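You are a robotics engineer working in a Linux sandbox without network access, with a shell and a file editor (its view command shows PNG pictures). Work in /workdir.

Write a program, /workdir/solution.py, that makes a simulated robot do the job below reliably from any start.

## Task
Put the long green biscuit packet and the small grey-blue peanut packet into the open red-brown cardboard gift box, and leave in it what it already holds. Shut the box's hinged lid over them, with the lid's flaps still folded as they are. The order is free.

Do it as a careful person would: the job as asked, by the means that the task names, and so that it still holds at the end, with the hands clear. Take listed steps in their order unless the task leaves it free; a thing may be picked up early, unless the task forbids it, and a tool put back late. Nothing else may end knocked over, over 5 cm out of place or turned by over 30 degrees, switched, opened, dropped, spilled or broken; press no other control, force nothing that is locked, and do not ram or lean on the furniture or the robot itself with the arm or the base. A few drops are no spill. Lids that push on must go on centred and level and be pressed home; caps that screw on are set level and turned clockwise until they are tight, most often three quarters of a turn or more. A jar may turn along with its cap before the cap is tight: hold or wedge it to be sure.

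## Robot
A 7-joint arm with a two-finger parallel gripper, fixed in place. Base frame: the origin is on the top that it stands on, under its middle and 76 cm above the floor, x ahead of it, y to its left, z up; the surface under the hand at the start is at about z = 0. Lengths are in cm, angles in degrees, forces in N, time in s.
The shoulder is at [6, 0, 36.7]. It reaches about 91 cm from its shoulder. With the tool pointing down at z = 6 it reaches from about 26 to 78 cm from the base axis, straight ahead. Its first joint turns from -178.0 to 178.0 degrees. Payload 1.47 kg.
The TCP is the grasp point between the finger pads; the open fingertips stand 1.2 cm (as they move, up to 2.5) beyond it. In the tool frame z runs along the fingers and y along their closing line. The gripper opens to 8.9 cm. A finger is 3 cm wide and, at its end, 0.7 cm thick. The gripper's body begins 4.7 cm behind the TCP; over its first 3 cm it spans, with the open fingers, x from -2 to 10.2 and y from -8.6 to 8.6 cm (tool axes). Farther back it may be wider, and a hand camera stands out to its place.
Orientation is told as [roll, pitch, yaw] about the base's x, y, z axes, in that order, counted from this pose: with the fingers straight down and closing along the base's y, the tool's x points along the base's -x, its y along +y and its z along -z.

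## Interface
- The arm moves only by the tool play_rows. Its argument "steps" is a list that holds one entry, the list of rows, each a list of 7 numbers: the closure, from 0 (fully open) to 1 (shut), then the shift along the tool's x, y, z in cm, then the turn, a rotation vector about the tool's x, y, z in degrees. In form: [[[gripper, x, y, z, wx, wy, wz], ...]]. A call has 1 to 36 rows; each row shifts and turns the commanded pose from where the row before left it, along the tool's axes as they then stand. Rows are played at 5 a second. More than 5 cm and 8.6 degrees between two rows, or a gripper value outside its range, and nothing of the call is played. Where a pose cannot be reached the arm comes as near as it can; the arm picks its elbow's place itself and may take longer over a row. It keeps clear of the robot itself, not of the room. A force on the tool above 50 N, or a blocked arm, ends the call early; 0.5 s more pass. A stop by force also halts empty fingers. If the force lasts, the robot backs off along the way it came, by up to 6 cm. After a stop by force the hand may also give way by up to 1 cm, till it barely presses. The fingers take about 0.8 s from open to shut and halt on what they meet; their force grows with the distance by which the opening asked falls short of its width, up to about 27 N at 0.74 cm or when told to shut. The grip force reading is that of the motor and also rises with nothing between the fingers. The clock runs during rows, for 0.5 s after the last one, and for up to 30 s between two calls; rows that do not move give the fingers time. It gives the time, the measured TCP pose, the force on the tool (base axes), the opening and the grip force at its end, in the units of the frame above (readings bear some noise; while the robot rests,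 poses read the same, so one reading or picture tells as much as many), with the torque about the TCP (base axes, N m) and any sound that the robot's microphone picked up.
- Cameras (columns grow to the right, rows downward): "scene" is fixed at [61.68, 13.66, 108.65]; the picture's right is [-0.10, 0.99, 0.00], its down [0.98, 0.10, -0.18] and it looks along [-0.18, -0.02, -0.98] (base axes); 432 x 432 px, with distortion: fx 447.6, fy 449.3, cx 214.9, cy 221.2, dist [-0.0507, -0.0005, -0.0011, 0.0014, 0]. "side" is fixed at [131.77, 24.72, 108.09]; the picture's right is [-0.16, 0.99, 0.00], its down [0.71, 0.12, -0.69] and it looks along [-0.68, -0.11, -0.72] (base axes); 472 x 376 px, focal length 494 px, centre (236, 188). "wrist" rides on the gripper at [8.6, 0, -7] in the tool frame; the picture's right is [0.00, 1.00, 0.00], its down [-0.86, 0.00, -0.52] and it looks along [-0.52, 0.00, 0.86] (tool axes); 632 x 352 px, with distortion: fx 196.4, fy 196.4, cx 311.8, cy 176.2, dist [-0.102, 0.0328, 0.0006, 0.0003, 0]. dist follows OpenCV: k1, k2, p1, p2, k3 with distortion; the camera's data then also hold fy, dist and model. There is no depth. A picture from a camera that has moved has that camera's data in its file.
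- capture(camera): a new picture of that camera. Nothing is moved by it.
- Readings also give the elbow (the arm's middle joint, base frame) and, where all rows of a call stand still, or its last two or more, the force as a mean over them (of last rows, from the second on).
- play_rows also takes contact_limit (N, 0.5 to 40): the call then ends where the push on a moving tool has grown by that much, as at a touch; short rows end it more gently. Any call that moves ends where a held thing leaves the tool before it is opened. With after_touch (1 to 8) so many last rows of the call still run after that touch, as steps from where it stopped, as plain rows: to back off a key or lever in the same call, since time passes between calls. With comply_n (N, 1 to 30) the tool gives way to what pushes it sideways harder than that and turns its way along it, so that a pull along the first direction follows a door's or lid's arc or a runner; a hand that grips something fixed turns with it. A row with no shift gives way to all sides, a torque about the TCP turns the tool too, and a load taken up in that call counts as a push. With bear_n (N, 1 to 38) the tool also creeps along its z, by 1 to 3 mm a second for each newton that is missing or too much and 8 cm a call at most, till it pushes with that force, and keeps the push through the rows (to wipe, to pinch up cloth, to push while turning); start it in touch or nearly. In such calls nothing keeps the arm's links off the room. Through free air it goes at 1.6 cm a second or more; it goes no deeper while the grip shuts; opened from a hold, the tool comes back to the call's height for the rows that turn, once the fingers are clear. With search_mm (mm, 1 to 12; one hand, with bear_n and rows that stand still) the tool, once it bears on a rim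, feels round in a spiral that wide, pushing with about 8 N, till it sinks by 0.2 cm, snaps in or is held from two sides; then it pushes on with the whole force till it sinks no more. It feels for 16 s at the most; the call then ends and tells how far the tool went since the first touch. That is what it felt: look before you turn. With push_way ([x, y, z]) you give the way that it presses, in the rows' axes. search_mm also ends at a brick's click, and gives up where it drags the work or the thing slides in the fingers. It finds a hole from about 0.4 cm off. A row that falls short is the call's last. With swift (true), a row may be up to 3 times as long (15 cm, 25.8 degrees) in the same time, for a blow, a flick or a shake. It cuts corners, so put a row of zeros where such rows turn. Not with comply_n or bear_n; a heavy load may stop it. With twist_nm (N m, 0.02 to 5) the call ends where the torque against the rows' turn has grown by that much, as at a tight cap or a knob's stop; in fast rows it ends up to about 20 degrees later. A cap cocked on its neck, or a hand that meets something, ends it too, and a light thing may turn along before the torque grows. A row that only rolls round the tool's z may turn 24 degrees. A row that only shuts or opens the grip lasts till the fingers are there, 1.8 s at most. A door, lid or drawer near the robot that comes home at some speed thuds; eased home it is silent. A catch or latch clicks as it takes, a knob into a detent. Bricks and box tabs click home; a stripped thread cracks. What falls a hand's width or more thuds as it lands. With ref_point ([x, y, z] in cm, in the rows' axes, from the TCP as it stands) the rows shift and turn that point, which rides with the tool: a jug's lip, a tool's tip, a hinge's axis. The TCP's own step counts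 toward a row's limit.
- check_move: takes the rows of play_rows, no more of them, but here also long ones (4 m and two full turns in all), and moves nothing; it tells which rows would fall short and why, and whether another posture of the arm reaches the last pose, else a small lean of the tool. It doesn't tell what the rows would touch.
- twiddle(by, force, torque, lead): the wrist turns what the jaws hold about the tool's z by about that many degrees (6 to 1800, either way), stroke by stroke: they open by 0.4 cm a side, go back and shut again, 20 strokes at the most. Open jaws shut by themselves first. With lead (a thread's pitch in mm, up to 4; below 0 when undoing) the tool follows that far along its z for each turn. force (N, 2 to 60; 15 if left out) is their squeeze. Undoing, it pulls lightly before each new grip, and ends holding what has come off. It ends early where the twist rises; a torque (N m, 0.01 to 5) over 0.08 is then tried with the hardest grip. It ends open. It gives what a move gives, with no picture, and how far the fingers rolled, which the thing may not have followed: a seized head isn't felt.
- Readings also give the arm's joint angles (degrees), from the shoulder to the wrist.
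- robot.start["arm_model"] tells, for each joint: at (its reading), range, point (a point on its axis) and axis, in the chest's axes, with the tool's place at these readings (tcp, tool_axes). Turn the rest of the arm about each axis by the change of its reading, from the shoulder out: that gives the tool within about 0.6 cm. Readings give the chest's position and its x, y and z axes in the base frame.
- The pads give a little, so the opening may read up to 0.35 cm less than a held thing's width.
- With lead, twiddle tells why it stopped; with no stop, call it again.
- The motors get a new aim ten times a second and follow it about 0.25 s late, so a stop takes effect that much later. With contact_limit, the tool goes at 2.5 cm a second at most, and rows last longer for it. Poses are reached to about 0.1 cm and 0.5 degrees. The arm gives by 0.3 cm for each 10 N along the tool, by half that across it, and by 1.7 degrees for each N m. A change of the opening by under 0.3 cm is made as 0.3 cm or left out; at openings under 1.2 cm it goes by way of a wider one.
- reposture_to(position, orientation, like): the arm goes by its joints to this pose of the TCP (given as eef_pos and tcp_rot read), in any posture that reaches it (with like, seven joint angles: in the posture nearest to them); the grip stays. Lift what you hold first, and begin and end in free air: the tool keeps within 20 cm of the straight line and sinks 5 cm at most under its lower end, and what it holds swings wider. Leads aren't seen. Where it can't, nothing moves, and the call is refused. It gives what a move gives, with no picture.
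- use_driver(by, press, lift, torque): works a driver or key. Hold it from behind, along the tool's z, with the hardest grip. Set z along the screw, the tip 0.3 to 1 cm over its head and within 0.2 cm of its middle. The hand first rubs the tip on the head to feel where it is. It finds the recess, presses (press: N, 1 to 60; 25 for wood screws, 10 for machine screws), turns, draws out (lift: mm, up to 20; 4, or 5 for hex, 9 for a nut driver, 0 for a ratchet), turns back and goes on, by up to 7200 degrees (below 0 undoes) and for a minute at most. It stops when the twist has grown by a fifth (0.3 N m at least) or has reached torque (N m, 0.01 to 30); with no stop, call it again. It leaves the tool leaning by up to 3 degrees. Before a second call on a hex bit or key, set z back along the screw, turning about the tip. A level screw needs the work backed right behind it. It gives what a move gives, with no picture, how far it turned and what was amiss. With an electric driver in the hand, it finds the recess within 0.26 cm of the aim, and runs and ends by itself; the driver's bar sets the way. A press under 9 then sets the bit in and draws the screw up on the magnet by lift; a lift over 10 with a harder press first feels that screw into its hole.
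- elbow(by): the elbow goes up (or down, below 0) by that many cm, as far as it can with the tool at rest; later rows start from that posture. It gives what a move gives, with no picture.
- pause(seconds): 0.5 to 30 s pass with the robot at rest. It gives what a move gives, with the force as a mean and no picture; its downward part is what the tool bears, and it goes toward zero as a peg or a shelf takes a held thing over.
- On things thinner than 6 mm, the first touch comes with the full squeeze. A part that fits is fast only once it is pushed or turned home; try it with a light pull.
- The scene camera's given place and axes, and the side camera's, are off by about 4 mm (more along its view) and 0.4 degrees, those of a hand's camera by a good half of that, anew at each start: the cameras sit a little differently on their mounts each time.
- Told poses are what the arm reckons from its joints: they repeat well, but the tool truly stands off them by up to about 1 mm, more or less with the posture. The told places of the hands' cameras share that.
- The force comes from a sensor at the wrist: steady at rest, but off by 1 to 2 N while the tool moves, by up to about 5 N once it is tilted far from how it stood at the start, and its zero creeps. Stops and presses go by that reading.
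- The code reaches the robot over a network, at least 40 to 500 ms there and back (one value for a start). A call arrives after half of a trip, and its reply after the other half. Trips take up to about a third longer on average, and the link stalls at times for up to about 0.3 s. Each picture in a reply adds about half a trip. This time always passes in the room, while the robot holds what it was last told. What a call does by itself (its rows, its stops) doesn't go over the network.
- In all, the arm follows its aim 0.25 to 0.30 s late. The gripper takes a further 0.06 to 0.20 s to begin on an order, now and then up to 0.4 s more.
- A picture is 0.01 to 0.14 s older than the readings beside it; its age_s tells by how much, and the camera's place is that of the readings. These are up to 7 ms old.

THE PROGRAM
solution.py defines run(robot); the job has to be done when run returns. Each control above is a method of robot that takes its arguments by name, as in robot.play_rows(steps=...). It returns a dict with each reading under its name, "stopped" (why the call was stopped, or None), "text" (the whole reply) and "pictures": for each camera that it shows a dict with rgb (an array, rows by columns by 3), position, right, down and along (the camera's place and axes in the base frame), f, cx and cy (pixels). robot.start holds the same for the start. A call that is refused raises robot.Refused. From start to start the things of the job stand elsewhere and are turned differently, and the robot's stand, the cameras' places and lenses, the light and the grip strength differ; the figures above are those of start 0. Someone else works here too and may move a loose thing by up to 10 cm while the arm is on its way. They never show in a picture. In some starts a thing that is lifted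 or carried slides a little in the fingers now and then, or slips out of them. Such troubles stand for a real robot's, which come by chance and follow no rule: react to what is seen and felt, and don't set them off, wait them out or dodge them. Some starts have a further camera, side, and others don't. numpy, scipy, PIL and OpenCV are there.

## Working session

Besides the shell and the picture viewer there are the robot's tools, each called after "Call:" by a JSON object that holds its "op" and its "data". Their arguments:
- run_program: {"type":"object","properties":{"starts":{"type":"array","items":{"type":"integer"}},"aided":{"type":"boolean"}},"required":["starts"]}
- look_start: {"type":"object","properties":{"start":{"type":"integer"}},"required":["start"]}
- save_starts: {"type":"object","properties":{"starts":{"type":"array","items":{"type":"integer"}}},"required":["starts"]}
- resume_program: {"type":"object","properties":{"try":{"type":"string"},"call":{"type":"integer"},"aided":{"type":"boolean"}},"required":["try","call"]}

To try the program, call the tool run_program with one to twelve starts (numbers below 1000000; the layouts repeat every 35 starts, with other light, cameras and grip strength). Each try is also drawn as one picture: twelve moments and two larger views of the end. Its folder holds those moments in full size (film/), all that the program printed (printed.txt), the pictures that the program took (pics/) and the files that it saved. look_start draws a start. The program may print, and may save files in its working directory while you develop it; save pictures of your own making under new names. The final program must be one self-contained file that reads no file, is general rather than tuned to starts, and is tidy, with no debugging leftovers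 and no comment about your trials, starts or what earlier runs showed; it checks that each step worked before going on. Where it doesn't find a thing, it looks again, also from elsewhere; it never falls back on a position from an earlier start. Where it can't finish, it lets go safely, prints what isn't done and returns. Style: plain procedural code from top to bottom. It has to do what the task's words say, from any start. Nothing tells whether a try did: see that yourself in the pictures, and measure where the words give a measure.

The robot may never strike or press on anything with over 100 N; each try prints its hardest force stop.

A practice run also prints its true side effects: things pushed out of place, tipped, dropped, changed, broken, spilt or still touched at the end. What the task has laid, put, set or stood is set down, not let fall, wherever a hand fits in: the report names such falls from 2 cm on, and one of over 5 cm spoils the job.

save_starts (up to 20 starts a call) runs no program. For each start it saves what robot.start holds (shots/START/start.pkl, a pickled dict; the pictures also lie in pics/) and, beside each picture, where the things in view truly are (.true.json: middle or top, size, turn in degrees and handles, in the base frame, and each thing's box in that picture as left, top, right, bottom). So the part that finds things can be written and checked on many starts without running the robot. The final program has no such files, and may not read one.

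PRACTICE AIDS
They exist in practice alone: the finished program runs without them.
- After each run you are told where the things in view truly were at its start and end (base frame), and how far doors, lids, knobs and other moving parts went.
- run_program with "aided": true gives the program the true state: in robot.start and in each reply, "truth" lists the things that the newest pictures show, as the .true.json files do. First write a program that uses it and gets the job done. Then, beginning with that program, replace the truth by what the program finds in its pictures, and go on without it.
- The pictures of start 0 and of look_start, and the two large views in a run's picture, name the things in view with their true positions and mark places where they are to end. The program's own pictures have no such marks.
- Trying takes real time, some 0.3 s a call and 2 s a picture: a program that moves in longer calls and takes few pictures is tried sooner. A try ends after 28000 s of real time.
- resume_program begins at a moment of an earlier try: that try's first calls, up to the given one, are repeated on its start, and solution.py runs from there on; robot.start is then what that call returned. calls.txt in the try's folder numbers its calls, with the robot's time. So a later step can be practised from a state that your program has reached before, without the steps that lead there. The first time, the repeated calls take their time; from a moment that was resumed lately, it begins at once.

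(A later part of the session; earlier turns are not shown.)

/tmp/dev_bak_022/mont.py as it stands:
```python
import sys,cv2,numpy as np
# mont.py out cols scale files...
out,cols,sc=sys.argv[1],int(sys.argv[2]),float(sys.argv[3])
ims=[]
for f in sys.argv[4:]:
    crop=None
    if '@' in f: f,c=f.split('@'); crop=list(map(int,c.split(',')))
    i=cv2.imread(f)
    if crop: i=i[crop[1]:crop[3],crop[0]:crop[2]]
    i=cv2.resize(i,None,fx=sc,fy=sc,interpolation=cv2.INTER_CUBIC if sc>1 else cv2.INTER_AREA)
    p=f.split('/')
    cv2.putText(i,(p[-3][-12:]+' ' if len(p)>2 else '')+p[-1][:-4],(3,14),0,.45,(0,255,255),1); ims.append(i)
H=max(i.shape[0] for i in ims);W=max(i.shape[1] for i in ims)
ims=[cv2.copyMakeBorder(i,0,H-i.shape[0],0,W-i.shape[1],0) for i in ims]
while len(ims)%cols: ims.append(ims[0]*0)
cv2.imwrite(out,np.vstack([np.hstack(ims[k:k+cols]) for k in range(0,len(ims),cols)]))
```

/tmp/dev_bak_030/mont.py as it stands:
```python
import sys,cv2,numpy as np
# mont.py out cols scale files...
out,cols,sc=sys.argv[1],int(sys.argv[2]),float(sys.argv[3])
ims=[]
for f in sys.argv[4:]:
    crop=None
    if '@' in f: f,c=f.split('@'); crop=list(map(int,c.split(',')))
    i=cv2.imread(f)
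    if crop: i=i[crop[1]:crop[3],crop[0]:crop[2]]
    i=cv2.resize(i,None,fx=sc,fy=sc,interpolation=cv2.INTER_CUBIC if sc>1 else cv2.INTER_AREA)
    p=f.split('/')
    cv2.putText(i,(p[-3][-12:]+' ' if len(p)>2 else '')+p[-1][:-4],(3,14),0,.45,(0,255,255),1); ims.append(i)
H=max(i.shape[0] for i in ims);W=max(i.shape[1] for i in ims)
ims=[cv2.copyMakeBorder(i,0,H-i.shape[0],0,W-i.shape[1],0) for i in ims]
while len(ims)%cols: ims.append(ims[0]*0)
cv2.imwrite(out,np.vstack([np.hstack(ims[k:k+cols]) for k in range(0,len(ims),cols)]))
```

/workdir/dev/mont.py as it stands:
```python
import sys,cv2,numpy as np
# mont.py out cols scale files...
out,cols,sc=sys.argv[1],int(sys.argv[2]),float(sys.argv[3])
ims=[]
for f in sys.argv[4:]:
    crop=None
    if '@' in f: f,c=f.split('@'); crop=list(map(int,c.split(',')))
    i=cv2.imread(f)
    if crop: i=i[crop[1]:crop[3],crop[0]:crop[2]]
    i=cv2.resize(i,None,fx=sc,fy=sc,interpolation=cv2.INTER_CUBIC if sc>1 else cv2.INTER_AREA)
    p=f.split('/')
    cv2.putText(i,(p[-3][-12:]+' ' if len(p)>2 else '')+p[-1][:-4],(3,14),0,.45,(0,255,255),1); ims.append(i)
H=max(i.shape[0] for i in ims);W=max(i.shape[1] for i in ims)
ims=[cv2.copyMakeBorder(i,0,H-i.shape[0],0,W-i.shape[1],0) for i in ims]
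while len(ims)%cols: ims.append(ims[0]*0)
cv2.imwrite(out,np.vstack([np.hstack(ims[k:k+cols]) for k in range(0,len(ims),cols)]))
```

Call:
{"op": "run_program", "data": {"starts": [344,345,346,347,348,349,350,351,352,353,354]}}

```text
start 344: the program ran to its end; ended at 287 s after 95 calls; force stops 0; side effects: none; picture: runs/036_start344/film.png
truly, at the start (base frame, cm): biscuit packet middle [55.1, 41.7, 1.0], turned -86.0 degrees; gift box middle [37.5, 13.2, 3.2], turned 133.0 degrees; peanut packet middle [20.9, 6.6, 1.0], turned -154.0 degrees; box lid middle [31.8, 7.4, 13.0], turned to -10.0 degrees (shut 90.0, open -90.0); box right lid wing middle [27.4, 15.2, 13.0], turned to 88.0 degrees (shut 90.0, open 0.0); box tuck flap middle [31.9, 7.5, 19.7], turned to 102.0 degrees (shut 90.0, open 0.0)
truly, at the end (base frame, cm): biscuit packet middle [35.5, 15.5, 1.0]; gift box middle [37.5, 13.2, 3.2], turned 133.0 degrees; peanut packet middle [35.8, 15.6, 2.9]; box lid middle [37.7, 12.8, 6.4], turned to 90.0 degrees (shut 90.0, open -90.0); box right lid wing middle [31.6, 19.0, 4.4], turned to 88.0 degrees (shut 90.0, open 0.0); box tuck flap middle [42.5, 17.3, 5.1], turned to 102.0 degrees (shut 90.0, open 0.0); box left lid wing middle [43.3, 6.2, 4.4], turned to 88.0 degrees (shut 90.0, open 0.0); wafer bar middle [42.0, 8.2, 2.5], turned 132.0 degrees; handful of shredded paper middle [40.5, 9.9, 0.9], turned 132.0 degrees; gift with a red bow middle [33.0, -10.8, 10.0], turned -134.0 degrees; maroon gift middle [33.2, -10.7, 3.2], turned -135.0 degrees; upper blank right front tab middle [57.9, 7.0, 0.2], turned to -0.0 degrees (shut 90.0, open 0.0); lower blank right front tab middle [58.4, 8.4, 0.1], turned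 to -0.0 degrees (shut 90.0, open 0.0); upper blank front wall middle [65.7, 15.7, 0.2], turned to 0.0 degrees (shut 90.0, open 0.0); lower blank front wall middle [66.6, 16.9, 0.1], turned to 0.0 degrees (shut 90.0, open 0.0)
truly, parts that move: box lid turns from 90 (shut) to -90 (open) degrees: -10 at the start, -10 to 90 on the way, 90 at the end; box right lid wing turns from 90 (shut) to 0 (open) degrees: 88 at the start, 88 to 88 on the way, 88 at the end; box tuck flap turns from 90 (shut) to 0 (open) degrees: 102 at the start, 102 to 102 on the way, 102 at the end; box left lid wing turns from 90 (shut) to 0 (open) degrees: 88 at the start, 88 to 88 on the way, 88 at the end; upper blank right front tab turns from 90 (shut) to 0 (open) degrees: -0 at the start, -0 to -0 on the way, -0 at the end; lower blank right front tab turns from 90 (shut) to 0 (open) degrees: -0 at the start, -0 to -0 on the way, -0 at the end; tape roll turns from 0 (shut) to 360 (open) degrees: -0 at the start, -0 to -0 on the way, -0 at the end; upper blank front wall turns from 90 (shut) to 0 (open) degrees: 0 at the start, 0 to 0 on the way, 0 at the end
Done: both packets are in the box and its lid is shut.

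start 345: the program ran to its end; ended at 250 s after 97 calls; force stops 0; side effects: none; picture: runs/036_start345/film.png
truly, at the start (base frame, cm): biscuit packet middle [46.5, -33.9, 1.0], turned -62.0 degrees; gift box middle [27.3, -54.2, 3.2], turned -116.0 degrees; peanut packet middle [15.6, -15.1, 1.0], turned -101.0 degrees; box lid middle [34.8, -57.3, 13.0], turned to -10.0 degrees (shut 90.0, open -90.0)
truly, at the end (base frame, cm): gift box middle [27.3, -54.2, 3.2], turned -116.0 degrees; peanut packet middle [25.2, -56.1, 2.8]; box lid middle [27.6, -53.9, 6.4], turned to 90.0 degrees (shut 90.0, open -90.0); box left lid wing middle [31.7, -46.2, 4.4], turned to 88.0 degrees (shut 90.0, open 0.0); box tuck flap middle [21.7, -51.0, 5.1], turned to 102.0 degrees (shut 90.0, open 0.0); wafer bar middle [30.3, -48.1, 2.5], turned -116.0 degrees; box right lid wing middle [24.1, -61.8, 4.4], turned to 88.0 degrees (shut 90.0, open 0.0); upper blank left front tab middle [21.2, -69.6, 0.2], turned to 0.0 degrees (shut 90.0, open 0.0); lower blank front wall middle [13.3, -63.0, 0.1], turned to 0.0 degrees (shut 90.0, open 0.0); lower blank left front tab middle [22.1, -70.8, 0.1], turned to 0.0 degrees (shut 90.0, open 0.0); upper blank front wall middle [12.2, -62.2, 0.2], turned to 0.0 degrees (shut 90.0, open 0.0); lower blank right front tab middle [4.9, -54.9, 0.1], turned to -0.0 degrees (shut 90.0, open 0.0); upper blank right front tab middle [3.5, -54.3, 0.2], turned to -0.0 degrees (shut 90.0, open 0.0); upper blank left wall middle [14.7, -77.5, 0.2], turned to 0.0 degrees (shut 90.0, open 0.0); flat box blank middle [5.7, -69.7, 0.2], turned 139.0 degrees; lower blank left wall middle [15.3, -78.4, 0.1], turned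 to 0.0 degrees (shut 90.0, open 0.0)
truly, parts that move: box lid turns from 90 (shut) to -90 (open) degrees: -10 at the start, -10 to 90 on the way, 90 at the end; box tuck flap turns from 90 (shut) to 0 (open) degrees: 102 at the start, 102 to 102 on the way, 102 at the end; box right lid wing turns from 90 (shut) to 0 (open) degrees: 88 at the start, 88 to 88 on the way, 88 at the end; box left lid wing turns from 90 (shut) to 0 (open) degrees: 88 at the start, 88 to 88 on the way, 88 at the end; lower blank front wall turns from 90 (shut) to 0 (open) degrees: 0 at the start, 0 to 0 on the way, 0 at the end; upper blank front wall turns from 90 (shut) to 0 (open) degrees: 0 at the start, 0 to 0 on the way, 0 at the end; upper blank left front tab turns from 90 (shut) to 0 (open) degrees: 0 at the start, 0 to 0 on the way, 0 at the end; lower blank left front tab turns from 90 (shut) to 0 (open) degrees: 0 at the start, 0 to 0 on the way, 0 at the end
Done: both packets are in the box and its lid is shut.

start 346: the program ran to its end; ended at 201 s after 80 calls; force stops 0; side effects: none; picture: runs/036_start346/film.png
truly, at the start (base frame, cm): biscuit packet middle [51.9, 41.4, 1.0], turned 133.0 degrees; gift box middle [46.4, 22.8, 3.2], turned -132.0 degrees; peanut packet middle [22.2, 32.5, 1.0], turned -48.0 degrees; box lid middle [52.7, 17.7, 13.0], turned to -10.0 degrees (shut 90.0, open -90.0); box tuck flap middle [52.6, 17.8, 19.7], turned to 102.0 degrees (shut 90.0, open 0.0); box right lid wing middle [45.4, 12.6, 13.0], turned to 88.0 degrees (shut 90.0, open 0.0); box left lid wing middle [57.0, 25.5, 13.0], turned to 88.0 degrees (shut 90.0, open 0.0); wafer bar middle [50.9, 27.8, 2.5], turned -132.0 degrees
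truly, at the end (base frame, cm): biscuit packet middle [44.2, 20.2, 1.0]; gift box middle [46.4, 22.8, 3.2], turned -132.0 degrees; box lid middle [46.7, 23.0, 6.4], turned to 90.0 degrees (shut 90.0, open -90.0); box tuck flap middle [41.8, 27.4, 5.1], turned to 102.0 degrees (shut 90.0, open 0.0); box right lid wing middle [41.2, 16.3, 4.4], turned to 88.0 degrees (shut 90.0, open 0.0); box left lid wing middle [52.8, 29.2, 4.4], turned to 88.0 degrees (shut 90.0, open 0.0); wafer bar middle [50.9, 27.8, 2.5], turned -132.0 degrees; handful of shredded paper middle [49.3, 26.1, 0.9], turned -132.0 degrees; lower blank right front tab middle [58.4, 8.4, 0.1], turned to -0.0 degrees (shut 90.0, open 0.0); upper blank right front tab middle [57.9, 7.0, 0.2], turned to -0.0 degrees (shut 90.0, open 0.0); upper blank front wall middle [65.7, 15.7, 0.2], turned to 0.0 degrees (shut 90.0, open 0.0); lower blank front wall middle [66.6, 16.9, 0.1], turned to 0.0 degrees (shut 90.0, open 0.0); upper blank left front tab middle [73.2, 24.8, 0.2], turned to 0.0 degrees (shut 90.0, open 0.0); lower blank left front tab middle [74.3, 25.7, 0.1], turned to 0.0 degrees (shut 90.0, open 0.0); gift with a red bow middle [33.0, -10.8, 10.0], turned -134.0 degrees; lower blank right wall middle [65.8, 1.4, 0.1], turned to 0.0 degrees (shut 90.0, open 0.0)
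truly, parts that move: box lid turns from 90 (shut) to -90 (open) degrees: -10 at the start, -10 to 90 on the way, 90 at the end; box tuck flap turns from 90 (shut) to 0 (open) degrees: 102 at the start, 102 to 102 on the way, 102 at the end; box right lid wing turns from 90 (shut) to 0 (open) degrees: 88 at the start, 88 to 88 on the way, 88 at the end; box left lid wing turns from 90 (shut) to 0 (open) degrees: 88 at the start, 88 to 88 on the way, 88 at the end; lower blank right front tab turns from 90 (shut) to 0 (open) degrees: -0 at the start, -0 to -0 on the way, -0 at the end; upper blank right front tab turns from 90 (shut) to 0 (open) degrees: -0 at the start, -0 to -0 on the way, -0 at the end; upper blank front wall turns from 90 (shut) to 0 (open) degrees: 0 at the start, 0 to 0 on the way, 0 at the end; lower blank front wall turns from 90 (shut) to 0 (open) degrees: 0 at the start, 0 to 0 on the way, 0 at the end
Done: both packets are in the box and its lid is shut.

start 347: the program ran to its end; ended at 188 s after 81 calls; force stops 0; side effects: none; picture: runs/036_start347/film.png
truly, at the start (base frame, cm): biscuit packet middle [67.2, 5.0, 1.0], turned 6.0 degrees; gift box middle [52.9, -16.4, 3.2], turned 9.0 degrees; peanut packet middle [29.9, 5.6, 1.0], turned -160.0 degrees; box lid middle [51.2, -8.4, 13.0], turned to -10.0 degrees (shut 90.0, open -90.0); box tuck flap middle [51.2, -8.6, 19.7], turned to 102.0 degrees (shut 90.0, open 0.0); box left lid wing middle [42.9, -11.9, 13.0], turned to 88.0 degrees (shut 90.0, open 0.0); box right lid wing middle [60.1, -9.0, 13.0], turned to 88.0 degrees (shut 90.0, open 0.0)
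truly, at the end (base frame, cm): biscuit packet middle [56.3, -15.8, 1.0]; gift box middle [52.9, -16.4, 3.2], turned 9.0 degrees; peanut packet middle [55.0, -16.6, 2.8]; box lid middle [52.5, -16.3, 6.4], turned to 90.0 degrees (shut 90.0, open -90.0); box right lid wing middle [61.0, -14.5, 4.4], turned to 88.0 degrees (shut 90.0, open 0.0); box tuck flap middle [53.6, -22.8, 5.1], turned to 102.0 degrees (shut 90.0, open 0.0); box left lid wing middle [43.9, -17.4, 4.4], turned to 88.0 degrees (shut 90.0, open 0.0); lower blank front wall middle [54.0, -35.2, 0.1], turned to 0.0 degrees (shut 90.0, open 0.0); upper blank front wall middle [52.6, -35.4, 0.2], turned to 0.0 degrees (shut 90.0, open 0.0); upper blank left front tab middle [64.2, -34.3, 0.2], turned to 0.0 degrees (shut 90.0, open 0.0); lower blank right front tab middle [42.3, -35.4, 0.1], turned to -0.0 degrees (shut 90.0, open 0.0); lower blank left front tab middle [65.7, -34.4, 0.1], turned to 0.0 degrees (shut 90.0, open 0.0); upper blank right front tab middle [40.9, -36.0, 0.2], turned to -0.0 degrees (shut 90.0, open 0.0); flat box blank middle [53.3, -45.3, 0.2], turned -176.0 degrees
truly, parts that move: box lid turns from 90 (shut) to -90 (open) degrees: -10 at the start, -10 to 90 on the way, 90 at the end; box tuck flap turns from 90 (shut) to 0 (open) degrees: 102 at the start, 102 to 102 on the way, 102 at the end; box left lid wing turns from 90 (shut) to 0 (open) degrees: 88 at the start, 88 to 88 on the way, 88 at the end; box right lid wing turns from 90 (shut) to 0 (open) degrees: 88 at the start, 88 to 88 on the way, 88 at the end; upper blank front wall turns from 90 (shut) to 0 (open) degrees: 0 at the start, 0 to 0 on the way, 0 at the end; lower blank front wall turns from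 90 (shut) to 0 (open) degrees: 0 at the start, 0 to 0 on the way, 0 at the end; lower blank right front tab turns from 90 (shut) to 0 (open) degrees: -0 at the start, -0 to -0 on the way, -0 at the end; upper blank right front tab turns from 90 (shut) to 0 (open) degrees: -0 at the start, -0 to -0 on the way, -0 at the end
Done: both packets are in the box and its lid is shut.

start 348: the program ran to its end; ended at 181 s after 79 calls; force stops 0; side effects: none; picture: runs/036_start348/film.png
truly, at the start (base frame, cm): biscuit packet middle [50.6, 55.7, 1.0], turned 76.0 degrees; gift box middle [44.5, 18.0, 3.2], turned -44.0 degrees; peanut packet middle [20.3, 32.7, 1.0], turned -14.0 degrees; box lid middle [49.8, 24.1, 13.0], turned to -10.0 degrees (shut 90.0, open -90.0); box tuck flap middle [49.7, 24.0, 19.7], turned to 102.0 degrees (shut 90.0, open 0.0); box left lid wing middle [42.2, 28.7, 13.0], turned to 88.0 degrees (shut 90.0, open 0.0); box right lid wing middle [54.6, 16.6, 13.0], turned to 88.0 degrees (shut 90.0, open 0.0); wafer bar middle [39.7, 22.7, 2.5], turned -44.0 degrees; handful of shredded paper middle [41.3, 21.1, 0.9], turned -44.0 degrees
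truly, at the end (base frame, cm): biscuit packet middle [46.9, 16.0, 1.0]; gift box middle [44.5, 18.0, 3.2], turned -44.0 degrees; peanut packet middle [45.0, 15.9, 2.7]; box lid middle [44.3, 18.4, 6.4], turned to 90.0 degrees (shut 90.0, open -90.0); box left lid wing middle [38.3, 24.7, 4.4], turned to 88.0 degrees (shut 90.0, open 0.0); box tuck flap middle [39.7, 13.7, 5.1], turned to 102.0 degrees (shut 90.0, open 0.0); wafer bar middle [39.7, 22.7, 2.5], turned -44.0 degrees; handful of shredded paper middle [41.3, 21.1, 0.9], turned -44.0 degrees; box right lid wing middle [50.7, 12.6, 4.4], turned to 88.0 degrees (shut 90.0, open 0.0); lower blank right front tab middle [58.4, 8.4, 0.1], turned to -0.0 degrees (shut 90.0, open 0.0); upper blank right front tab middle [57.9, 7.0, 0.2], turned to -0.0 degrees (shut 90.0, open 0.0); upper blank front wall middle [65.7, 15.7, 0.2], turned to 0.0 degrees (shut 90.0, open 0.0); gift with a red bow middle [33.0, -10.8, 10.0], turned -134.0 degrees; lower blank front wall middle [66.6, 16.9, 0.1], turned to 0.0 degrees (shut 90.0, open 0.0); maroon gift middle [33.2, -10.7, 3.2], turned -135.0 degrees; upper blank left front tab middle [73.2, 24.8, 0.2], turned to 0.0 degrees (shut 90.0, open 0.0)
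truly, parts that move: box lid turns from 90 (shut) to -90 (open) degrees: -10 at the start, -10 to 90 on the way, 90 at the end; box tuck flap turns from 90 (shut) to 0 (open) degrees: 102 at the start, 102 to 102 on the way, 102 at the end; box left lid wing turns from 90 (shut) to 0 (open) degrees: 88 at the start, 88 to 88 on the way, 88 at the end; box right lid wing turns from 90 (shut) to 0 (open) degrees: 88 at the start, 88 to 88 on the way, 88 at the end; upper blank right front tab turns from 90 (shut) to 0 (open) degrees: -0 at the start, -0 to -0 on the way, -0 at the end; lower blank right front tab turns from 90 (shut) to 0 (open) degrees: -0 at the start, -0 to -0 on the way, -0 at the end; upper blank front wall turns from 90 (shut) to 0 (open) degrees: 0 at the start, 0 to 0 on the way, 0 at the end; lower blank front wall turns from 90 (shut) to 0 (open) degrees: 0 at the start, 0 to 0 on the way, 0 at the end
Done: both packets are in the box and its lid is shut.

start 349: the program ran to its end; ended at 246 s after 95 calls; force stops 0; side effects: none; picture: runs/036_start349/film.png
truly, at the start (base frame, cm): biscuit packet middle [33.8, 47.1, 1.0], turned -143.0 degrees; gift box middle [48.2, 26.4, 3.2], turned 142.0 degrees; peanut packet middle [19.7, 7.5, 1.0], turned -96.0 degrees; box lid middle [43.6, 19.7, 13.0], turned to -10.0 degrees (shut 90.0, open -90.0); box tuck flap middle [43.7, 19.8, 19.7], turned to 102.0 degrees (shut 90.0, open 0.0); box right lid wing middle [38.0, 26.7, 13.0], turned to 88.0 degrees (shut 90.0, open 0.0); box left lid wing middle [51.7, 16.0, 13.0], turned to 88.0 degrees (shut 90.0, open 0.0); gift with a red bow middle [33.0, -10.8, 10.0], turned -134.0 degrees; wafer bar middle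 [53.5, 22.2, 2.5], turned 142.0 degrees; handful of shredded paper middle [51.7, 23.6, 0.9], turned 142.0 degrees; maroon gift middle [33.2, -10.7, 3.2], turned -135.0 degrees; piece of tape middle [55.2, -9.7, 7.6], turned -142.0 degrees; upper blank right front tab middle [57.9, 7.0, 0.2], turned to -0.0 degrees (shut 90.0, open 0.0); lower blank right front tab middle [58.4, 8.4, 0.1], turned to -0.0 degrees (shut 90.0, open 0.0)
truly, at the end (base frame, cm): biscuit packet middle [45.8, 28.1, 1.0]; gift box middle [48.3, 26.4, 3.2], turned 142.0 degrees; peanut packet middle [46.5, 30.0, 2.7]; box lid middle [48.5, 26.0, 6.4], turned to 90.0 degrees (shut 90.0, open -90.0); box right lid wing middle [41.5, 31.1, 4.4], turned to 88.0 degrees (shut 90.0, open 0.0); box tuck flap middle [52.6, 31.2, 5.1], turned to 102.0 degrees (shut 90.0, open 0.0); box left lid wing middle [55.2, 20.4, 4.4], turned to 88.0 degrees (shut 90.0, open 0.0); wafer bar middle [53.6, 22.3, 2.5], turned 142.0 degrees; handful of shredded paper middle [51.8, 23.7, 0.9], turned 142.0 degrees; upper blank front wall middle [65.7, 15.7, 0.2], turned to 0.0 degrees (shut 90.0, open 0.0); lower blank right front tab middle [58.4, 8.4, 0.1], turned to -0.0 degrees (shut 90.0, open 0.0); lower blank front wall middle [66.6, 16.9, 0.1], turned to 0.0 degrees (shut 90.0, open 0.0); upper blank right front tab middle [57.9, 7.0, 0.2], turned to -0.0 degrees (shut 90.0, open 0.0); upper blank left front tab middle [73.2, 24.8, 0.2], turned to 0.0 degrees (shut 90.0, open 0.0); lower blank left front tab middle [74.3, 25.7, 0.1], turned to 0.0 degrees (shut 90.0, open 0.0); flat box blank middle [73.3, 9.2, 0.2], turned -131.0 degrees
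truly, parts that move: box lid turns from 90 (shut) to -90 (open) degrees: -10 at the start, -10 to 90 on the way, 90 at the end; box tuck flap turns from 90 (shut) to 0 (open) degrees: 102 at the start, 102 to 102 on the way, 102 at the end; box right lid wing turns from 90 (shut) to 0 (open) degrees: 88 at the start, 88 to 88 on the way, 88 at the end; box left lid wing turns from 90 (shut) to 0 (open) degrees: 88 at the start, 88 to 88 on the way, 88 at the end; upper blank right front tab turns from 90 (shut) to 0 (open) degrees: -0 at the start, -0 to -0 on the way, -0 at the end; lower blank right front tab turns from 90 (shut) to 0 (open) degrees: -0 at the start, -0 to -0 on the way, -0 at the end; upper blank front wall turns from 90 (shut) to 0 (open) degrees: 0 at the start, 0 to 0 on the way, 0 at the end; lower blank front wall turns from 90 (shut) to 0 (open) degrees: 0 at the start, 0 to 0 on the way, 0 at the end
Done: both packets are in the box and its lid is shut.

start 350: the program ran to its end; ended at 170 s after 79 calls; force stops 0; side effects: none; picture: runs/036_start350/film.png
truly, at the start (base frame, cm): biscuit packet middle [39.6, 3.0, 1.0], turned -84.0 degrees; gift box middle [37.4, 21.3, 3.2], turned 35.0 degrees; peanut packet middle [76.1, -1.6, 1.0], turned -102.0 degrees; box lid middle [32.4, 27.7, 13.0], turned to -10.0 degrees (shut 90.0, open -90.0)
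truly, at the end (base frame, cm): biscuit packet middle [40.1, 23.1, 1.0]; gift box middle [37.4, 21.3, 3.2], turned 35.0 degrees; peanut packet middle [39.2, 21.1, 2.7]; box lid middle [37.1, 21.2, 6.4], turned to 90.0 degrees (shut 90.0, open -90.0); box left lid wing middle [29.8, 16.5, 4.4], turned to 88.0 degrees (shut 90.0, open 0.0); box tuck flap middle [40.9, 15.8, 5.1], turned to 102.0 degrees (shut 90.0, open 0.0); box right lid wing middle [43.9, 26.5, 4.4], turned to 88.0 degrees (shut 90.0, open 0.0); wafer bar middle [32.0, 17.4, 2.5], turned 35.0 degrees; handful of shredded paper middle [33.8, 18.8, 0.9], turned 35.0 degrees; upper blank front wall middle [27.4, 35.4, 0.2], turned to 0.0 degrees (shut 90.0, open 0.0); lower blank right front tab middle [37.7, 35.4, 0.1], turned to -0.0 degrees (shut 90.0, open 0.0); lower blank front wall middle [26.0, 35.2, 0.1], turned to 0.0 degrees (shut 90.0, open 0.0); upper blank right front tab middle [39.1, 35.9, 0.2], turned to -0.0 degrees (shut 90.0, open 0.0); upper blank left front tab middle [15.8, 34.2, 0.2], turned to 0.0 degrees (shut 90.0, open 0.0); lower blank left front tab middle [14.3, 34.4, 0.1], turned to 0.0 degrees (shut 90.0, open 0.0); flat box blank middle [26.7, 45.3, 0.2], turned 4.0 degrees
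truly, parts that move: box lid turns from 90 (shut) to -90 (open) degrees: -10 at the start, -10 to 90 on the way, 90 at the end; box tuck flap turns from 90 (shut) to 0 (open) degrees: 102 at the start, 102 to 102 on the way, 102 at the end; box left lid wing turns from 90 (shut) to 0 (open) degrees: 88 at the start, 88 to 88 on the way, 88 at the end; box right lid wing turns from 90 (shut) to 0 (open) degrees: 88 at the start, 88 to 88 on the way, 88 at the end; lower blank right front tab turns from 90 (shut) to 0 (open) degrees: -0 at the start, -0 to -0 on the way, -0 at the end; upper blank right front tab turns from 90 (shut) to 0 (open) degrees: -0 at the start, -0 to -0 on the way, -0 at the end; upper blank front wall turns from 90 (shut) to 0 (open) degrees: 0 at the start, 0 to 0 on the way, 0 at the end; upper blank left front tab turns from 90 (shut) to 0 (open) degrees: 0 at the start, 0 to 0 on the way, 0 at the end
Done: both packets are in the box and its lid is shut.

start 351: the program ran to its end; ended at 213 s after 79 calls; force stops 0; side effects: none; picture: runs/036_start351/film.png
truly, at the start (base frame, cm): biscuit packet middle [81.1, 5.4, 1.0], turned -150.0 degrees; gift box middle [72.8, -16.1, 3.2], turned 138.0 degrees; peanut packet middle [25.9, 6.2, 1.0], turned -21.0 degrees; box lid middle [67.7, -22.4, 13.0], turned to -10.0 degrees (shut 90.0, open -90.0)
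truly, at the end (base frame, cm): biscuit packet middle [70.3, -13.8, 1.0]; gift box middle [72.8, -16.1, 3.2], turned 138.0 degrees; peanut packet middle [70.8, -15.2, 2.7]; box lid middle [73.1, -16.4, 6.4], turned to 90.0 degrees (shut 90.0, open -90.0); box tuck flap middle [77.4, -11.5, 5.1], turned to 102.0 degrees (shut 90.0, open 0.0); box right lid wing middle [66.3, -10.9, 4.4], turned to 88.0 degrees (shut 90.0, open 0.0); box left lid wing middle [79.3, -22.5, 4.4], turned to 88.0 degrees (shut 90.0, open 0.0); wafer bar middle [77.8, -20.5, 2.5], turned 138.0 degrees; handful of shredded paper middle [76.1, -19.0, 0.9], turned 138.0 degrees; upper blank front wall middle [72.6, -35.4, 0.2], turned to 0.0 degrees (shut 90.0, open 0.0); lower blank front wall middle [74.0, -35.2, 0.1], turned to 0.0 degrees (shut 90.0, open 0.0); lower blank right front tab middle [62.3, -35.4, 0.1], turned to -0.0 degrees (shut 90.0, open 0.0); upper blank left front tab middle [84.2, -34.3, 0.2], turned to 0.0 degrees (shut 90.0, open 0.0); upper blank right front tab middle [60.9, -36.0, 0.2], turned to -0.0 degrees (shut 90.0, open 0.0); lower blank left front tab middle [85.7, -34.4, 0.1], turned to 0.0 degrees (shut 90.0, open 0.0); flat box blank middle [73.3, -45.3, 0.2], turned -176.0 degrees
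truly, parts that move: box lid turns from 90 (shut) to -90 (open) degrees: -10 at the start, -10 to 90 on the way, 90 at the end; box tuck flap turns from 90 (shut) to 0 (open) degrees: 102 at the start, 102 to 102 on the way, 102 at the end; box left lid wing turns from 90 (shut) to 0 (open) degrees: 88 at the start, 88 to 88 on the way, 88 at the end; box right lid wing turns from 90 (shut) to 0 (open) degrees: 88 at the start, 88 to 88 on the way, 88 at the end; upper blank front wall turns from 90 (shut) to 0 (open) degrees: 0 at the start, 0 to 0 on the way, 0 at the end; lower blank right front tab turns from 90 (shut) to 0 (open) degrees: -0 at the start, -0 to -0 on the way, -0 at the end; upper blank right front tab turns from 90 (shut) to 0 (open) degrees: -0 at the start, -0 to -0 on the way, -0 at the end; upper blank left front tab turns from 90 (shut) to 0 (open) degrees: 0 at the start, 0 to 0 on the way, 0 at the end
Done: both packets are in the box and its lid is shut.

start 352: the program ran to its end; ended at 180 s after 80 calls; force stops 0; side effects: none; picture: runs/036_start352/film.png
truly, at the start (base frame, cm): biscuit packet middle [37.4, 48.0, 1.0], turned 161.0 degrees; gift box middle [42.8, 17.5, 3.2], turned 158.0 degrees; peanut packet middle [21.1, 27.9, 1.0], turned 167.0 degrees; box lid middle [40.1, 9.9, 13.0], turned to -10.0 degrees (shut 90.0, open -90.0); box right lid wing middle [32.9, 15.1, 13.0], turned to 88.0 degrees (shut 90.0, open 0.0); box tuck flap middle [40.2, 10.0, 19.7], turned to 102.0 degrees (shut 90.0, open 0.0); box left lid wing middle [48.9, 8.4, 13.0], turned to 88.0 degrees (shut 90.0, open 0.0); handful of shredded paper middle [46.9, 15.8, 0.9], turned 158.0 degrees; wafer bar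 middle [49.0, 14.9, 2.5], turned 158.0 degrees
truly, at the end (base frame, cm): biscuit packet middle [39.7, 18.4, 1.0]; gift box middle [42.8, 17.5, 3.2], turned 158.0 degrees; peanut packet middle [40.7, 18.8, 2.7]; box lid middle [43.2, 17.3, 6.4], turned to 90.0 degrees (shut 90.0, open -90.0); box tuck flap middle [45.7, 23.3, 5.1], turned to 102.0 degrees (shut 90.0, open 0.0); box right lid wing middle [35.0, 20.2, 4.4], turned to 88.0 degrees (shut 90.0, open 0.0); box left lid wing middle [51.1, 13.6, 4.4], turned to 88.0 degrees (shut 90.0, open 0.0); wafer bar middle [49.0, 14.9, 2.5], turned 158.0 degrees; handful of shredded paper middle [46.9, 15.8, 0.9], turned 158.0 degrees; lower blank right front tab middle [54.9, 4.9, 0.1], turned to -0.0 degrees (shut 90.0, open 0.0); upper blank right front tab middle [54.3, 3.5, 0.2], turned to -0.0 degrees (shut 90.0, open 0.0); upper blank front wall middle [62.2, 12.2, 0.2], turned to 0.0 degrees (shut 90.0, open 0.0); lower blank front wall middle [63.0, 13.3, 0.1], turned to 0.0 degrees (shut 90.0, open 0.0); upper blank left front tab middle [69.6, 21.2, 0.2], turned to 0.0 degrees (shut 90.0, open 0.0); gift with a red bow middle [29.5, -14.3, 10.0], turned -134.0 degrees; lower blank left front tab middle [70.7, 22.1, 0.1], turned to 0.0 degrees (shut 90.0, open 0.0)
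truly, parts that move: box lid turns from 90 (shut) to -90 (open) degrees: -10 at the start, -10 to 90 on the way, 90 at the end; box right lid wing turns from 90 (shut) to 0 (open) degrees: 88 at the start, 88 to 88 on the way, 88 at the end; box tuck flap turns from 90 (shut) to 0 (open) degrees: 102 at the start, 102 to 102 on the way, 102 at the end; box left lid wing turns from 90 (shut) to 0 (open) degrees: 88 at the start, 88 to 88 on the way, 88 at the end; lower blank right front tab turns from 90 (shut) to 0 (open) degrees: -0 at the start, -0 to -0 on the way, -0 at the end; upper blank right front tab turns from 90 (shut) to 0 (open) degrees: -0 at the start, -0 to -0 on the way, -0 at the end; upper blank front wall turns from 90 (shut) to 0 (open) degrees: 0 at the start, 0 to 0 on the way, 0 at the end; lower blank front wall turns from 90 (shut) to 0 (open) degrees: 0 at the start, 0 to 0 on the way, 0 at the end
Done: both packets are in the box and its lid is shut.

start 353: the program ran to its end; ended at 329 s after 121 calls; force stops 0; side effects: none; picture: runs/036_start353/film.png
truly, at the start (base frame, cm): biscuit packet middle [44.8, -50.5, 1.0], turned 43.0 degrees; gift box middle [38.3, -71.6, 3.2], turned -32.0 degrees; peanut packet middle [20.4, -11.8, 1.0], turned 151.0 degrees; box lid middle [42.3, -64.5, 13.0], turned to -10.1 degrees (shut 90.0, open -90.0); gift with a red bow middle [-0.2, -43.6, 10.0], turned 136.0 degrees; box left lid wing middle [33.9, -61.5, 13.0], turned to 88.0 degrees (shut 90.0, open 0.0); maroon gift middle [-0.1, -43.8, 3.2], turned 135.0 degrees; box tuck flap middle [42.3, -64.5, 19.6], turned to 102.0 degrees (shut 90.0, open 0.0); piece of tape middle [0.9, -65.8, 7.6],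 turned 127.0 degrees
truly, at the end (base frame, cm): biscuit packet middle [39.2, -74.1, 1.7]; gift box middle [38.3, -71.7, 3.2], turned -32.0 degrees; peanut packet middle [39.3, -73.2, 3.5]; box lid middle [38.0, -71.4, 6.5], turned to 90.0 degrees (shut 90.0, open -90.0); wafer bar middle [32.5, -68.1, 2.6], turned -33.0 degrees; box tuck flap middle [34.5, -76.9, 5.2], turned to 102.0 degrees (shut 90.0, open 0.0); box right lid wing middle [45.5, -75.7, 4.4], turned to 88.0 degrees (shut 90.0, open 0.0); handful of shredded paper middle [34.5, -69.3, 1.0], turned -33.0 degrees; upper blank front wall middle [26.3, -76.3, 0.2], turned to -0.0 degrees (shut 90.0, open 0.0); upper blank left front tab middle [35.4, -83.8, 0.2], turned to 0.0 degrees (shut 90.0, open 0.0); lower blank right front tab middle [19.0, -69.0, 0.1], turned to 0.0 degrees (shut 90.0, open 0.0); lower blank left front tab middle [36.3, -84.9, 0.1], turned to 0.0 degrees (shut 90.0, open 0.0); upper blank right front tab middle [17.6, -68.5, 0.2], turned to 0.0 degrees (shut 90.0, open 0.0); flat box blank middle [19.8, -83.9, 0.2], turned 139.0 degrees; upper blank left wall middle [28.8, -91.6, 0.2], turned to -0.0 degrees (shut 90.0, open 0.0); lower blank right wall middle [12.0, -76.4, 0.1], turned to 0.0 degrees (shut 90.0, open 0.0)
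truly, parts that move: box lid turns from 90 (shut) to -90 (open) degrees: -10.1 at the start, -10.2 to 90 on the way, 90 at the end; box left lid wing turns from 90 (shut) to 0 (open) degrees: 88 at the start, 88 to 88 on the way, 88 at the end; box tuck flap turns from 90 (shut) to 0 (open) degrees: 102 at the start, 102 to 102 on the way, 102 at the end; box right lid wing turns from 90 (shut) to 0 (open) degrees: 88 at the start, 88 to 88 on the way, 88 at the end; upper blank front wall turns from 90 (shut) to 0 (open) degrees: 0.1 at the start, -0.1 to 0.1 on the way, -0 at the end; lower blank front wall turns from 90 (shut) to 0 (open) degrees: -0 at the start, -0.1 to -0 on the way, -0 at the end; lower blank right front tab turns from 90 (shut) to 0 (open) degrees: 0 at the start, 0 to 0.1 on the way, 0 at the end; upper blank right front tab turns from 90 (shut) to 0 (open) degrees: -0 at the start, -0 to 0.1 on the way, 0 at the end
Done: both packets are in the box and its lid is shut.

start 354: the program ran to its end; ended at 187 s after 80 calls; force stops 0; side effects: none; picture: runs/036_start354/film.png
truly, at the start (base frame, cm): biscuit packet middle [44.5, 58.8, 1.0], turned 144.0 degrees; gift box middle [69.8, 41.5, 3.2], turned -124.0 degrees; peanut packet middle [30.6, 18.2, 1.0], turned 164.0 degrees; box lid middle [76.7, 37.3, 13.0], turned to -10.0 degrees (shut 90.0, open -90.0)
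truly, at the end (base frame, cm): biscuit packet middle [68.2, 39.0, 1.0]; gift box middle [69.8, 41.6, 3.2], turned -124.0 degrees; peanut packet middle [67.4, 40.3, 2.8]; box lid middle [70.1, 41.8, 6.4], turned to 90.0 degrees (shut 90.0, open -90.0); box tuck flap middle [64.7, 45.5, 5.1], turned to 102.0 degrees (shut 90.0, open 0.0); box right lid wing middle [65.5, 34.5, 4.4], turned to 88.0 degrees (shut 90.0, open 0.0); handful of shredded paper middle [72.3, 45.2, 0.9], turned -124.0 degrees; lower blank right front tab middle [76.1, 26.1, 0.1], turned to -0.0 degrees (shut 90.0, open 0.0); upper blank right front tab middle [75.5, 24.7, 0.2], turned to -0.0 degrees (shut 90.0, open 0.0); upper blank front wall middle [83.4, 33.4, 0.2], turned to 0.0 degrees (shut 90.0, open 0.0); lower blank front wall middle [84.2, 34.5, 0.1], turned to 0.0 degrees (shut 90.0, open 0.0); upper blank left front tab middle [90.8, 42.4, 0.2], turned to 0.0 degrees (shut 90.0, open 0.0); lower blank left front tab middle [92.0, 43.4, 0.1], turned to 0.0 degrees (shut 90.0, open 0.0); gift with a red bow middle [50.7, 6.9, 10.0], turned -134.0 degrees; lower blank right wall middle [83.5, 19.0, 0.1], turned to 0.0 degrees (shut 90.0, open 0.0); upper blank right wall middle [83.2, 17.9, 0.2], turned to 0.0 degrees (shut 90.0, open 0.0)
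truly, parts that move: box lid turns from 90 (shut) to -90 (open) degrees: -10 at the start, -10 to 90 on the way, 90 at the end; box tuck flap turns from 90 (shut) to 0 (open) degrees: 102 at the start, 102 to 102 on the way, 102 at the end; box right lid wing turns from 90 (shut) to 0 (open) degrees: 88 at the start, 88 to 88 on the way, 88 at the end; box left lid wing turns from 90 (shut) to 0 (open) degrees: 88 at the start, 88 to 88 on the way, 88 at the end; lower blank right front tab turns from 90 (shut) to 0 (open) degrees: -0 at the start, -0 to -0 on the way, -0 at the end; upper blank right front tab turns from 90 (shut) to 0 (open) degrees: -0 at the start, -0 to -0 on the way, -0 at the end; upper blank front wall turns from 90 (shut) to 0 (open) degrees: 0 at the start, 0 to 0 on the way, 0 at the end; lower blank front wall turns from 90 (shut) to 0 (open) degrees: 0 at the start, 0 to 0 on the way, 0 at the end
Done: both packets are in the box and its lid is shut.
```

```bash
cd /workdir; ls runs/035_start332/pics | grep png | tr '\n' ' '; echo; tail -32 runs/035_start332/calls.txt | tr '\n' ';'
```

```text
000_scene.png 000_side.png 000_wrist.png 001_scene.png 002_wrist.png 003_side.png 006_wrist.png 008_wrist.png 011_wrist.png 013_wrist.png 014_scene.png 015_wrist.png 016_side.png 019_wrist.png 021_wrist.png 025_wrist.png 032_scene.png 033_wrist.png 034_side.png 037_wrist.png 039_wrist.png 042_wrist.png 044_wrist.png 048_wrist.png 051_wrist.png 057_wrist.png 058_wrist.png 060_wrist.png 068_wrist.png 069_scene.png 070_wrist.png 071_side.png 073_wrist.png 076_wrist.png 078_wrist.png 081_wrist.png 085_wrist.png 087_wrist.png 092_wrist.png 093_wrist.png 095_wrist.png 102_wrist.png 105_wrist.png 113_wrist.png 116_wrist.png 
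63 165.4 s capture;64 167.8 s play_rows;65 167.9 s capture;66 172.8 s play_rows;67 176.1 s play_rows;68 176.2 s capture;69 178.5 s play_rows;70 178.6 s capture;71 181.5 s play_rows;72 187.4 s check_move;73 191.5 s play_rows;74 191.6 s capture;75 192.0 s capture;76 196.2 s play_rows;77 196.4 s capture;78 200.5 s play_rows;79 202.1 s play_rows;80 205.0 s play_rows;81 207.1 s play_rows;82 208.8 s reposture_to;83 208.9 s capture;84 214.8 s reposture_to;85 215.0 s capture;86 216.7 s play_rows;87 218.8 s play_rows;88 229.1 s play_rows;89 230.6 s play_rows;90 232.7 s play_rows;91 237.5 s reposture_to;92 237.7 s capture;93 242.8 s reposture_to;94 242.9 s capture;
```

```bash
cd /workdir; cat > /tmp/chk.py <<'E'
import glob,os,re,subprocess
files=[]
for d in sorted(glob.glob('runs/03[456]_start*')):
    calls=[l.split()[-1] for l in open(d+'/calls.txt')]
    seq=''.join({'capture':'c','play_rows':'p','reposture_to':'R','check_move':'k'}.get(c,'?') for c in calls)
    print(d[5:],len(seq),seq)
E
python3 /tmp/chk.py; for s in 035_start332 036_start345 036_start346 036_start353 035_start343 034_start324; do echo $s; ls runs/$s/pics | grep 'wrist.png' | tail -5 | tr '\n' ' '; echo; done
```

```text
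034_start320 80 cccRcpcRcpccccRcpcRpcppcpcpkppccpcppppRccccRcpcRcpcppcpcpkpccpcppppRcRcpppppRcRc
034_start321 81 cccRcpcRcpccccRcpcRcpcppcpcpkppccpcppppRccccRcpcRcpcppcpcpkpccpcppppRcRcpppppRcRc
034_start322 119 cccRcpcRcpccccRcpcRpcpcccRcpcRpppppcccRcpcRpcppppcccRcpcRcpcppcpcpkppccpcppppRccccRcpcRcpcppcpcpkpccpcppppRcRcpppppRcRc
034_start323 81 cccRcpcRcpccccRcpcRcpcppcpcpkppccpcppppRccccRcpcRcpcppcpcpkpccpcppppRcRcpppppRcRc
034_start324 100 cccRcpcRcpccccRcpcRpcppcpcpkppccpcppppRcccckkpcpckkppcppppccckkpcpcRcpcppcpcpkpccpcppppRcRcpppppRcRc
034_start325 82 cccRcpcRcpccccRcpcRcpcppcpcpkpppccpcppppRccccRcpcRpcppcpcpkppccpcppppRcRcpppppRcRc
034_start326 80 cccRcpcRcpccccRcpcRpcppcpcpkppccpcppppRccccRcpcRcpcppcpcpkpccpcppppRcRcpppppRcRc
034_start327 80 cccRcpcRcpccccRcpcRcpcppcpcpkpccpcppppRccccRcpcRcpcppcpcpkpccpcppppRcRcpppppRcRc
034_start328 83 cccRcpcRcpccccRcpcRcpcppcpcpkpppccpcppppRccccRcpcRcpcppcpcpkppccpcppppRcRcpppppRcRc
034_start329 95 cccRcpcRcpccccRcpcRpcppppcccRcpcRcpcppcpcpkppccpcppppRccccRcpcRpcppcpcpkppccpcppppRcRcpppppRcRc
034_start330 80 cccRcpcRcpccccRcpcRpcppcpcpkppccpcppppRccccRcpcRcpcppcpcpkpccpcppppRcRcpppppRcRc
034_start331 81 cccRcpcRcpccccRcpcRcpcppcpcpkppccpcppppRccccRcpcRcpcppcpcpkpccpcppppRcRcpppppRcRc
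035_start332 94 cccRcpcRcpccccRcpcRpcppppcccRcpcRcpcppcpcpkpccpcppppRccccRcpcRcpcppcpcpkpccpcppppRcRcpppppRcRc
035_start333 80 cccRcpcRcpccccRcpcRcpcppcpcpkpccpcppppRccccRcpcRcpcppcpcpkpccpcppppRcRcpppppRcRc
035_start334 95 cccRcpcRcpccccRcpcRcpcppcpcpkpccpcppppRccccRcpcRpcppppcccRcpckkppcppcpcpkpccpcppppRcRcpppppRcRc
035_start335 98 cccRcpcRcpccccRcpcRpcppcpcpkppccpcppppRcccckkpcpcRpcppppccckkpcpcRcpcppcpcpkpccpcppppRcRcpppppRcRc
035_start336 95 cccRcpcRcpccccRcpcRpcpppppcccRcpcRcpcppcpcpkppccpcppppRccccRcpcRpcppcpcpkpccpcppppRcRcpppppRcRc
035_start337 80 cccRcpcRcpccccRcpcRcpcppcpcpkppccpcppppRccccRcpcRpcppcpcpkpccpcppppRcRcpppppRcRc
035_start338 96 cccRcpcRcpccccRcpcRpcppppcccRcpcRcpcppcpcpkpppccpcppppRccccRcpcRpcppcpcpkppccpcppppRcRcpppppRcRc
035_start339 95 cccRcpcRcpccccRcpcRcpcppcpcpkpccpcppppRccccRcpcRpcppppcccRcpcRcpcppcpcpkppccpcppppRcRcpppppRcRc
035_start340 80 cccRcpcRcpccccRcpcRcpcppcpcpkpccpcppppRccccRcpcRcpcppcpcpkpccpcppppRcRcpppppRcRc
035_start341 94 cccRcpcRcpccccRcpcRpcppppcccRcpcRcpcppcpcpkpccpcppppRccccRcpcRpcppcpcpkppccpcppppRcRcpppppRcRc
035_start342 93 cccRcpcRcpccccRcpcRpcppcpcpkpccpcppppRccccRcpcRpcppppcccRcpcRpcppcpcpkppccpcppppRcRcpppppRcRc
035_start343 128 cccRcpcRcpccccRcpcRpcppppcccRcpcRcpcppcpcppppcccRcpcRcpcppcpcpkpccpcppppRccccRcpcRpcppppcccRcpcRpcppcpcpkppccpcppppRcRcpppppRcRc
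036_start344 95 cccRcpcRcpccccRcpcRpcppcpcpkppccpcppppRccccRcpcRpcpppppcccRcpcRcpcppcpcpkpccpcppppRcRcpppppRcRc
036_start345 96 cccRcpcRcpccccRcpcRcpcppcpcpkppccpcppppRccccRcpcRpcppppccckkpcpcRpcppcpcpkpccpcppppRcRcpppppRcRc
036_start346 80 cccRcpcRcpccccRcpcRcpcppcpcpkpccpcppppRccccRcpcRcpcppcpcpkpccpcppppRcRcpppppRcRc
036_start347 81 cccRcpcRcpccccRcpcRcpcppcpcpkppccpcppppRccccRcpcRcpcppcpcpkpccpcppppRcRcpppppRcRc
036_start348 79 cccRcpcRcpccccRcpcRpcppcpcpkpccpcppppRccccRcpcRcpcppcpcpkpccpcppppRcRcpppppRcRc
036_start349 95 cccRcpcRcpccccRcpcRcpcppcpcpkpccpcppppRccccRcpcRpcppppcccRcpcRcpcppcpcpkppccpcppppRcRcpppppRcRc
036_start350 79 cccRcpcRcpccccRcpcRcpcppcpcpkpccpcppppRccccRcpcRpcppcpcpkpccpcppppRcRcpppppRcRc
036_start351 79 cccRcpcRcpccccRcpcRcpcppcpcpkpccpcppppRccccRcpcRpcppcpcpkpccpcppppRcRcpppppRcRc
036_start352 80 cccRcpcRcpccccRcpcRcpcppcpcpkpccpcppppRccccRcpcRcpcppcpcpkpccpcppppRcRcpppppRcRc
036_start353 118 cccRcpcRcpccccRcpcRcpcppcpcpkpccpcppppRcccckkpcpcRpcppppccckkpcpcRpcppcpcppppccckkpcpcRpcppcpcpkpccpcppppRcRcpppppRcRc
036_start354 80 cccRcpcRcpccccRcpcRcpcppcpcpkpccpcppppRccccRcpcRpcppcpcpkppccpcppppRcRcpppppRcRc
035_start332
095_wrist.png 102_wrist.png 105_wrist.png 113_wrist.png 116_wrist.png 
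036_start345
098_wrist.png 105_wrist.png 107_wrist.png 116_wrist.png 119_wrist.png 
036_start346
080_wrist.png 087_wrist.png 090_wrist.png 098_wrist.png 101_wrist.png 
036_start353
123_wrist.png 130_wrist.png 132_wrist.png 140_wrist.png 142_wrist.png 
035_start343
135_wrist.png 142_wrist.png 144_wrist.png 152_wrist.png 154_wrist.png 
034_start324
104_wrist.png 111_wrist.png 113_wrist.png 121_wrist.png 123_wrist.png 
```

```bash
cd /workdir; python3 dev/mont.py /tmp/m.png 3 1.3 runs/035_start332/pics/102_wrist.png@150,20,470,260 runs/036_start345/pics/105_wrist.png@150,20,470,260 runs/036_start346/pics/087_wrist.png@150,20,470,260 runs/036_start353/pics/130_wrist.png@150,20,470,260 runs/035_start343/pics/142_wrist.png@150,20,470,260 runs/034_start324/pics/111_wrist.png@150,20,470,260; grep -n "def \|^[A-Z_]* =" dev/p4_job.py
```

```text
4:def measured_pose(reply):
8:def rows_through(job, poses, step, gaps=None):
22:def arrived(job, reply, pose):
31:def move(job, poses, step=4.0, gaps=None, **limits):
44:def in_reach(job, poses):
49:def set_gap(job, gap):
53:def rise(job):
58:def joints_for(job, pose):
62:def reposture(job, pose):
72:def swing_to(job, pose):
85:def carry_to(job, pose, then):
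100:def look(job, camera="wrist", hide_held=True):
113:def look_around(job):
117:def look_closely(job, target, heading, spread, slant=0.0):
128:def update_room(job):
138:def lookouts(job):
148:def set_box(job, box):
155:def inspect_box(job, guess):
172:def locate_box(job):
182:def box_moved(job):
197:def locate_packet(job, name, earlier):
213:def lies_at(job, name, packet):
224:def note_packed(job, name, points):
232:def seen_in_box(job, name):
248:def measure_lid(job):
259:def hand_view(job):
264:def still_held(job, most_slide, least_match):
274:def let_go(job, name):
279:def lower_to(job, pose):
287:def close_on(job, name, packet, rotation):
295:def drag_clear(job, name, packet, views, awkward):
309:def pick_up(job, name, packet, values):
331:def put_back(job, name, path):
337:def lower_into_box(job, name, values):
353:def lay_in_box(job, name):
375:def pack(job, name, earlier):
404:def shut_lid(job):
411:        def pose(lid, clear=0.0):
438:def run(robot):
```

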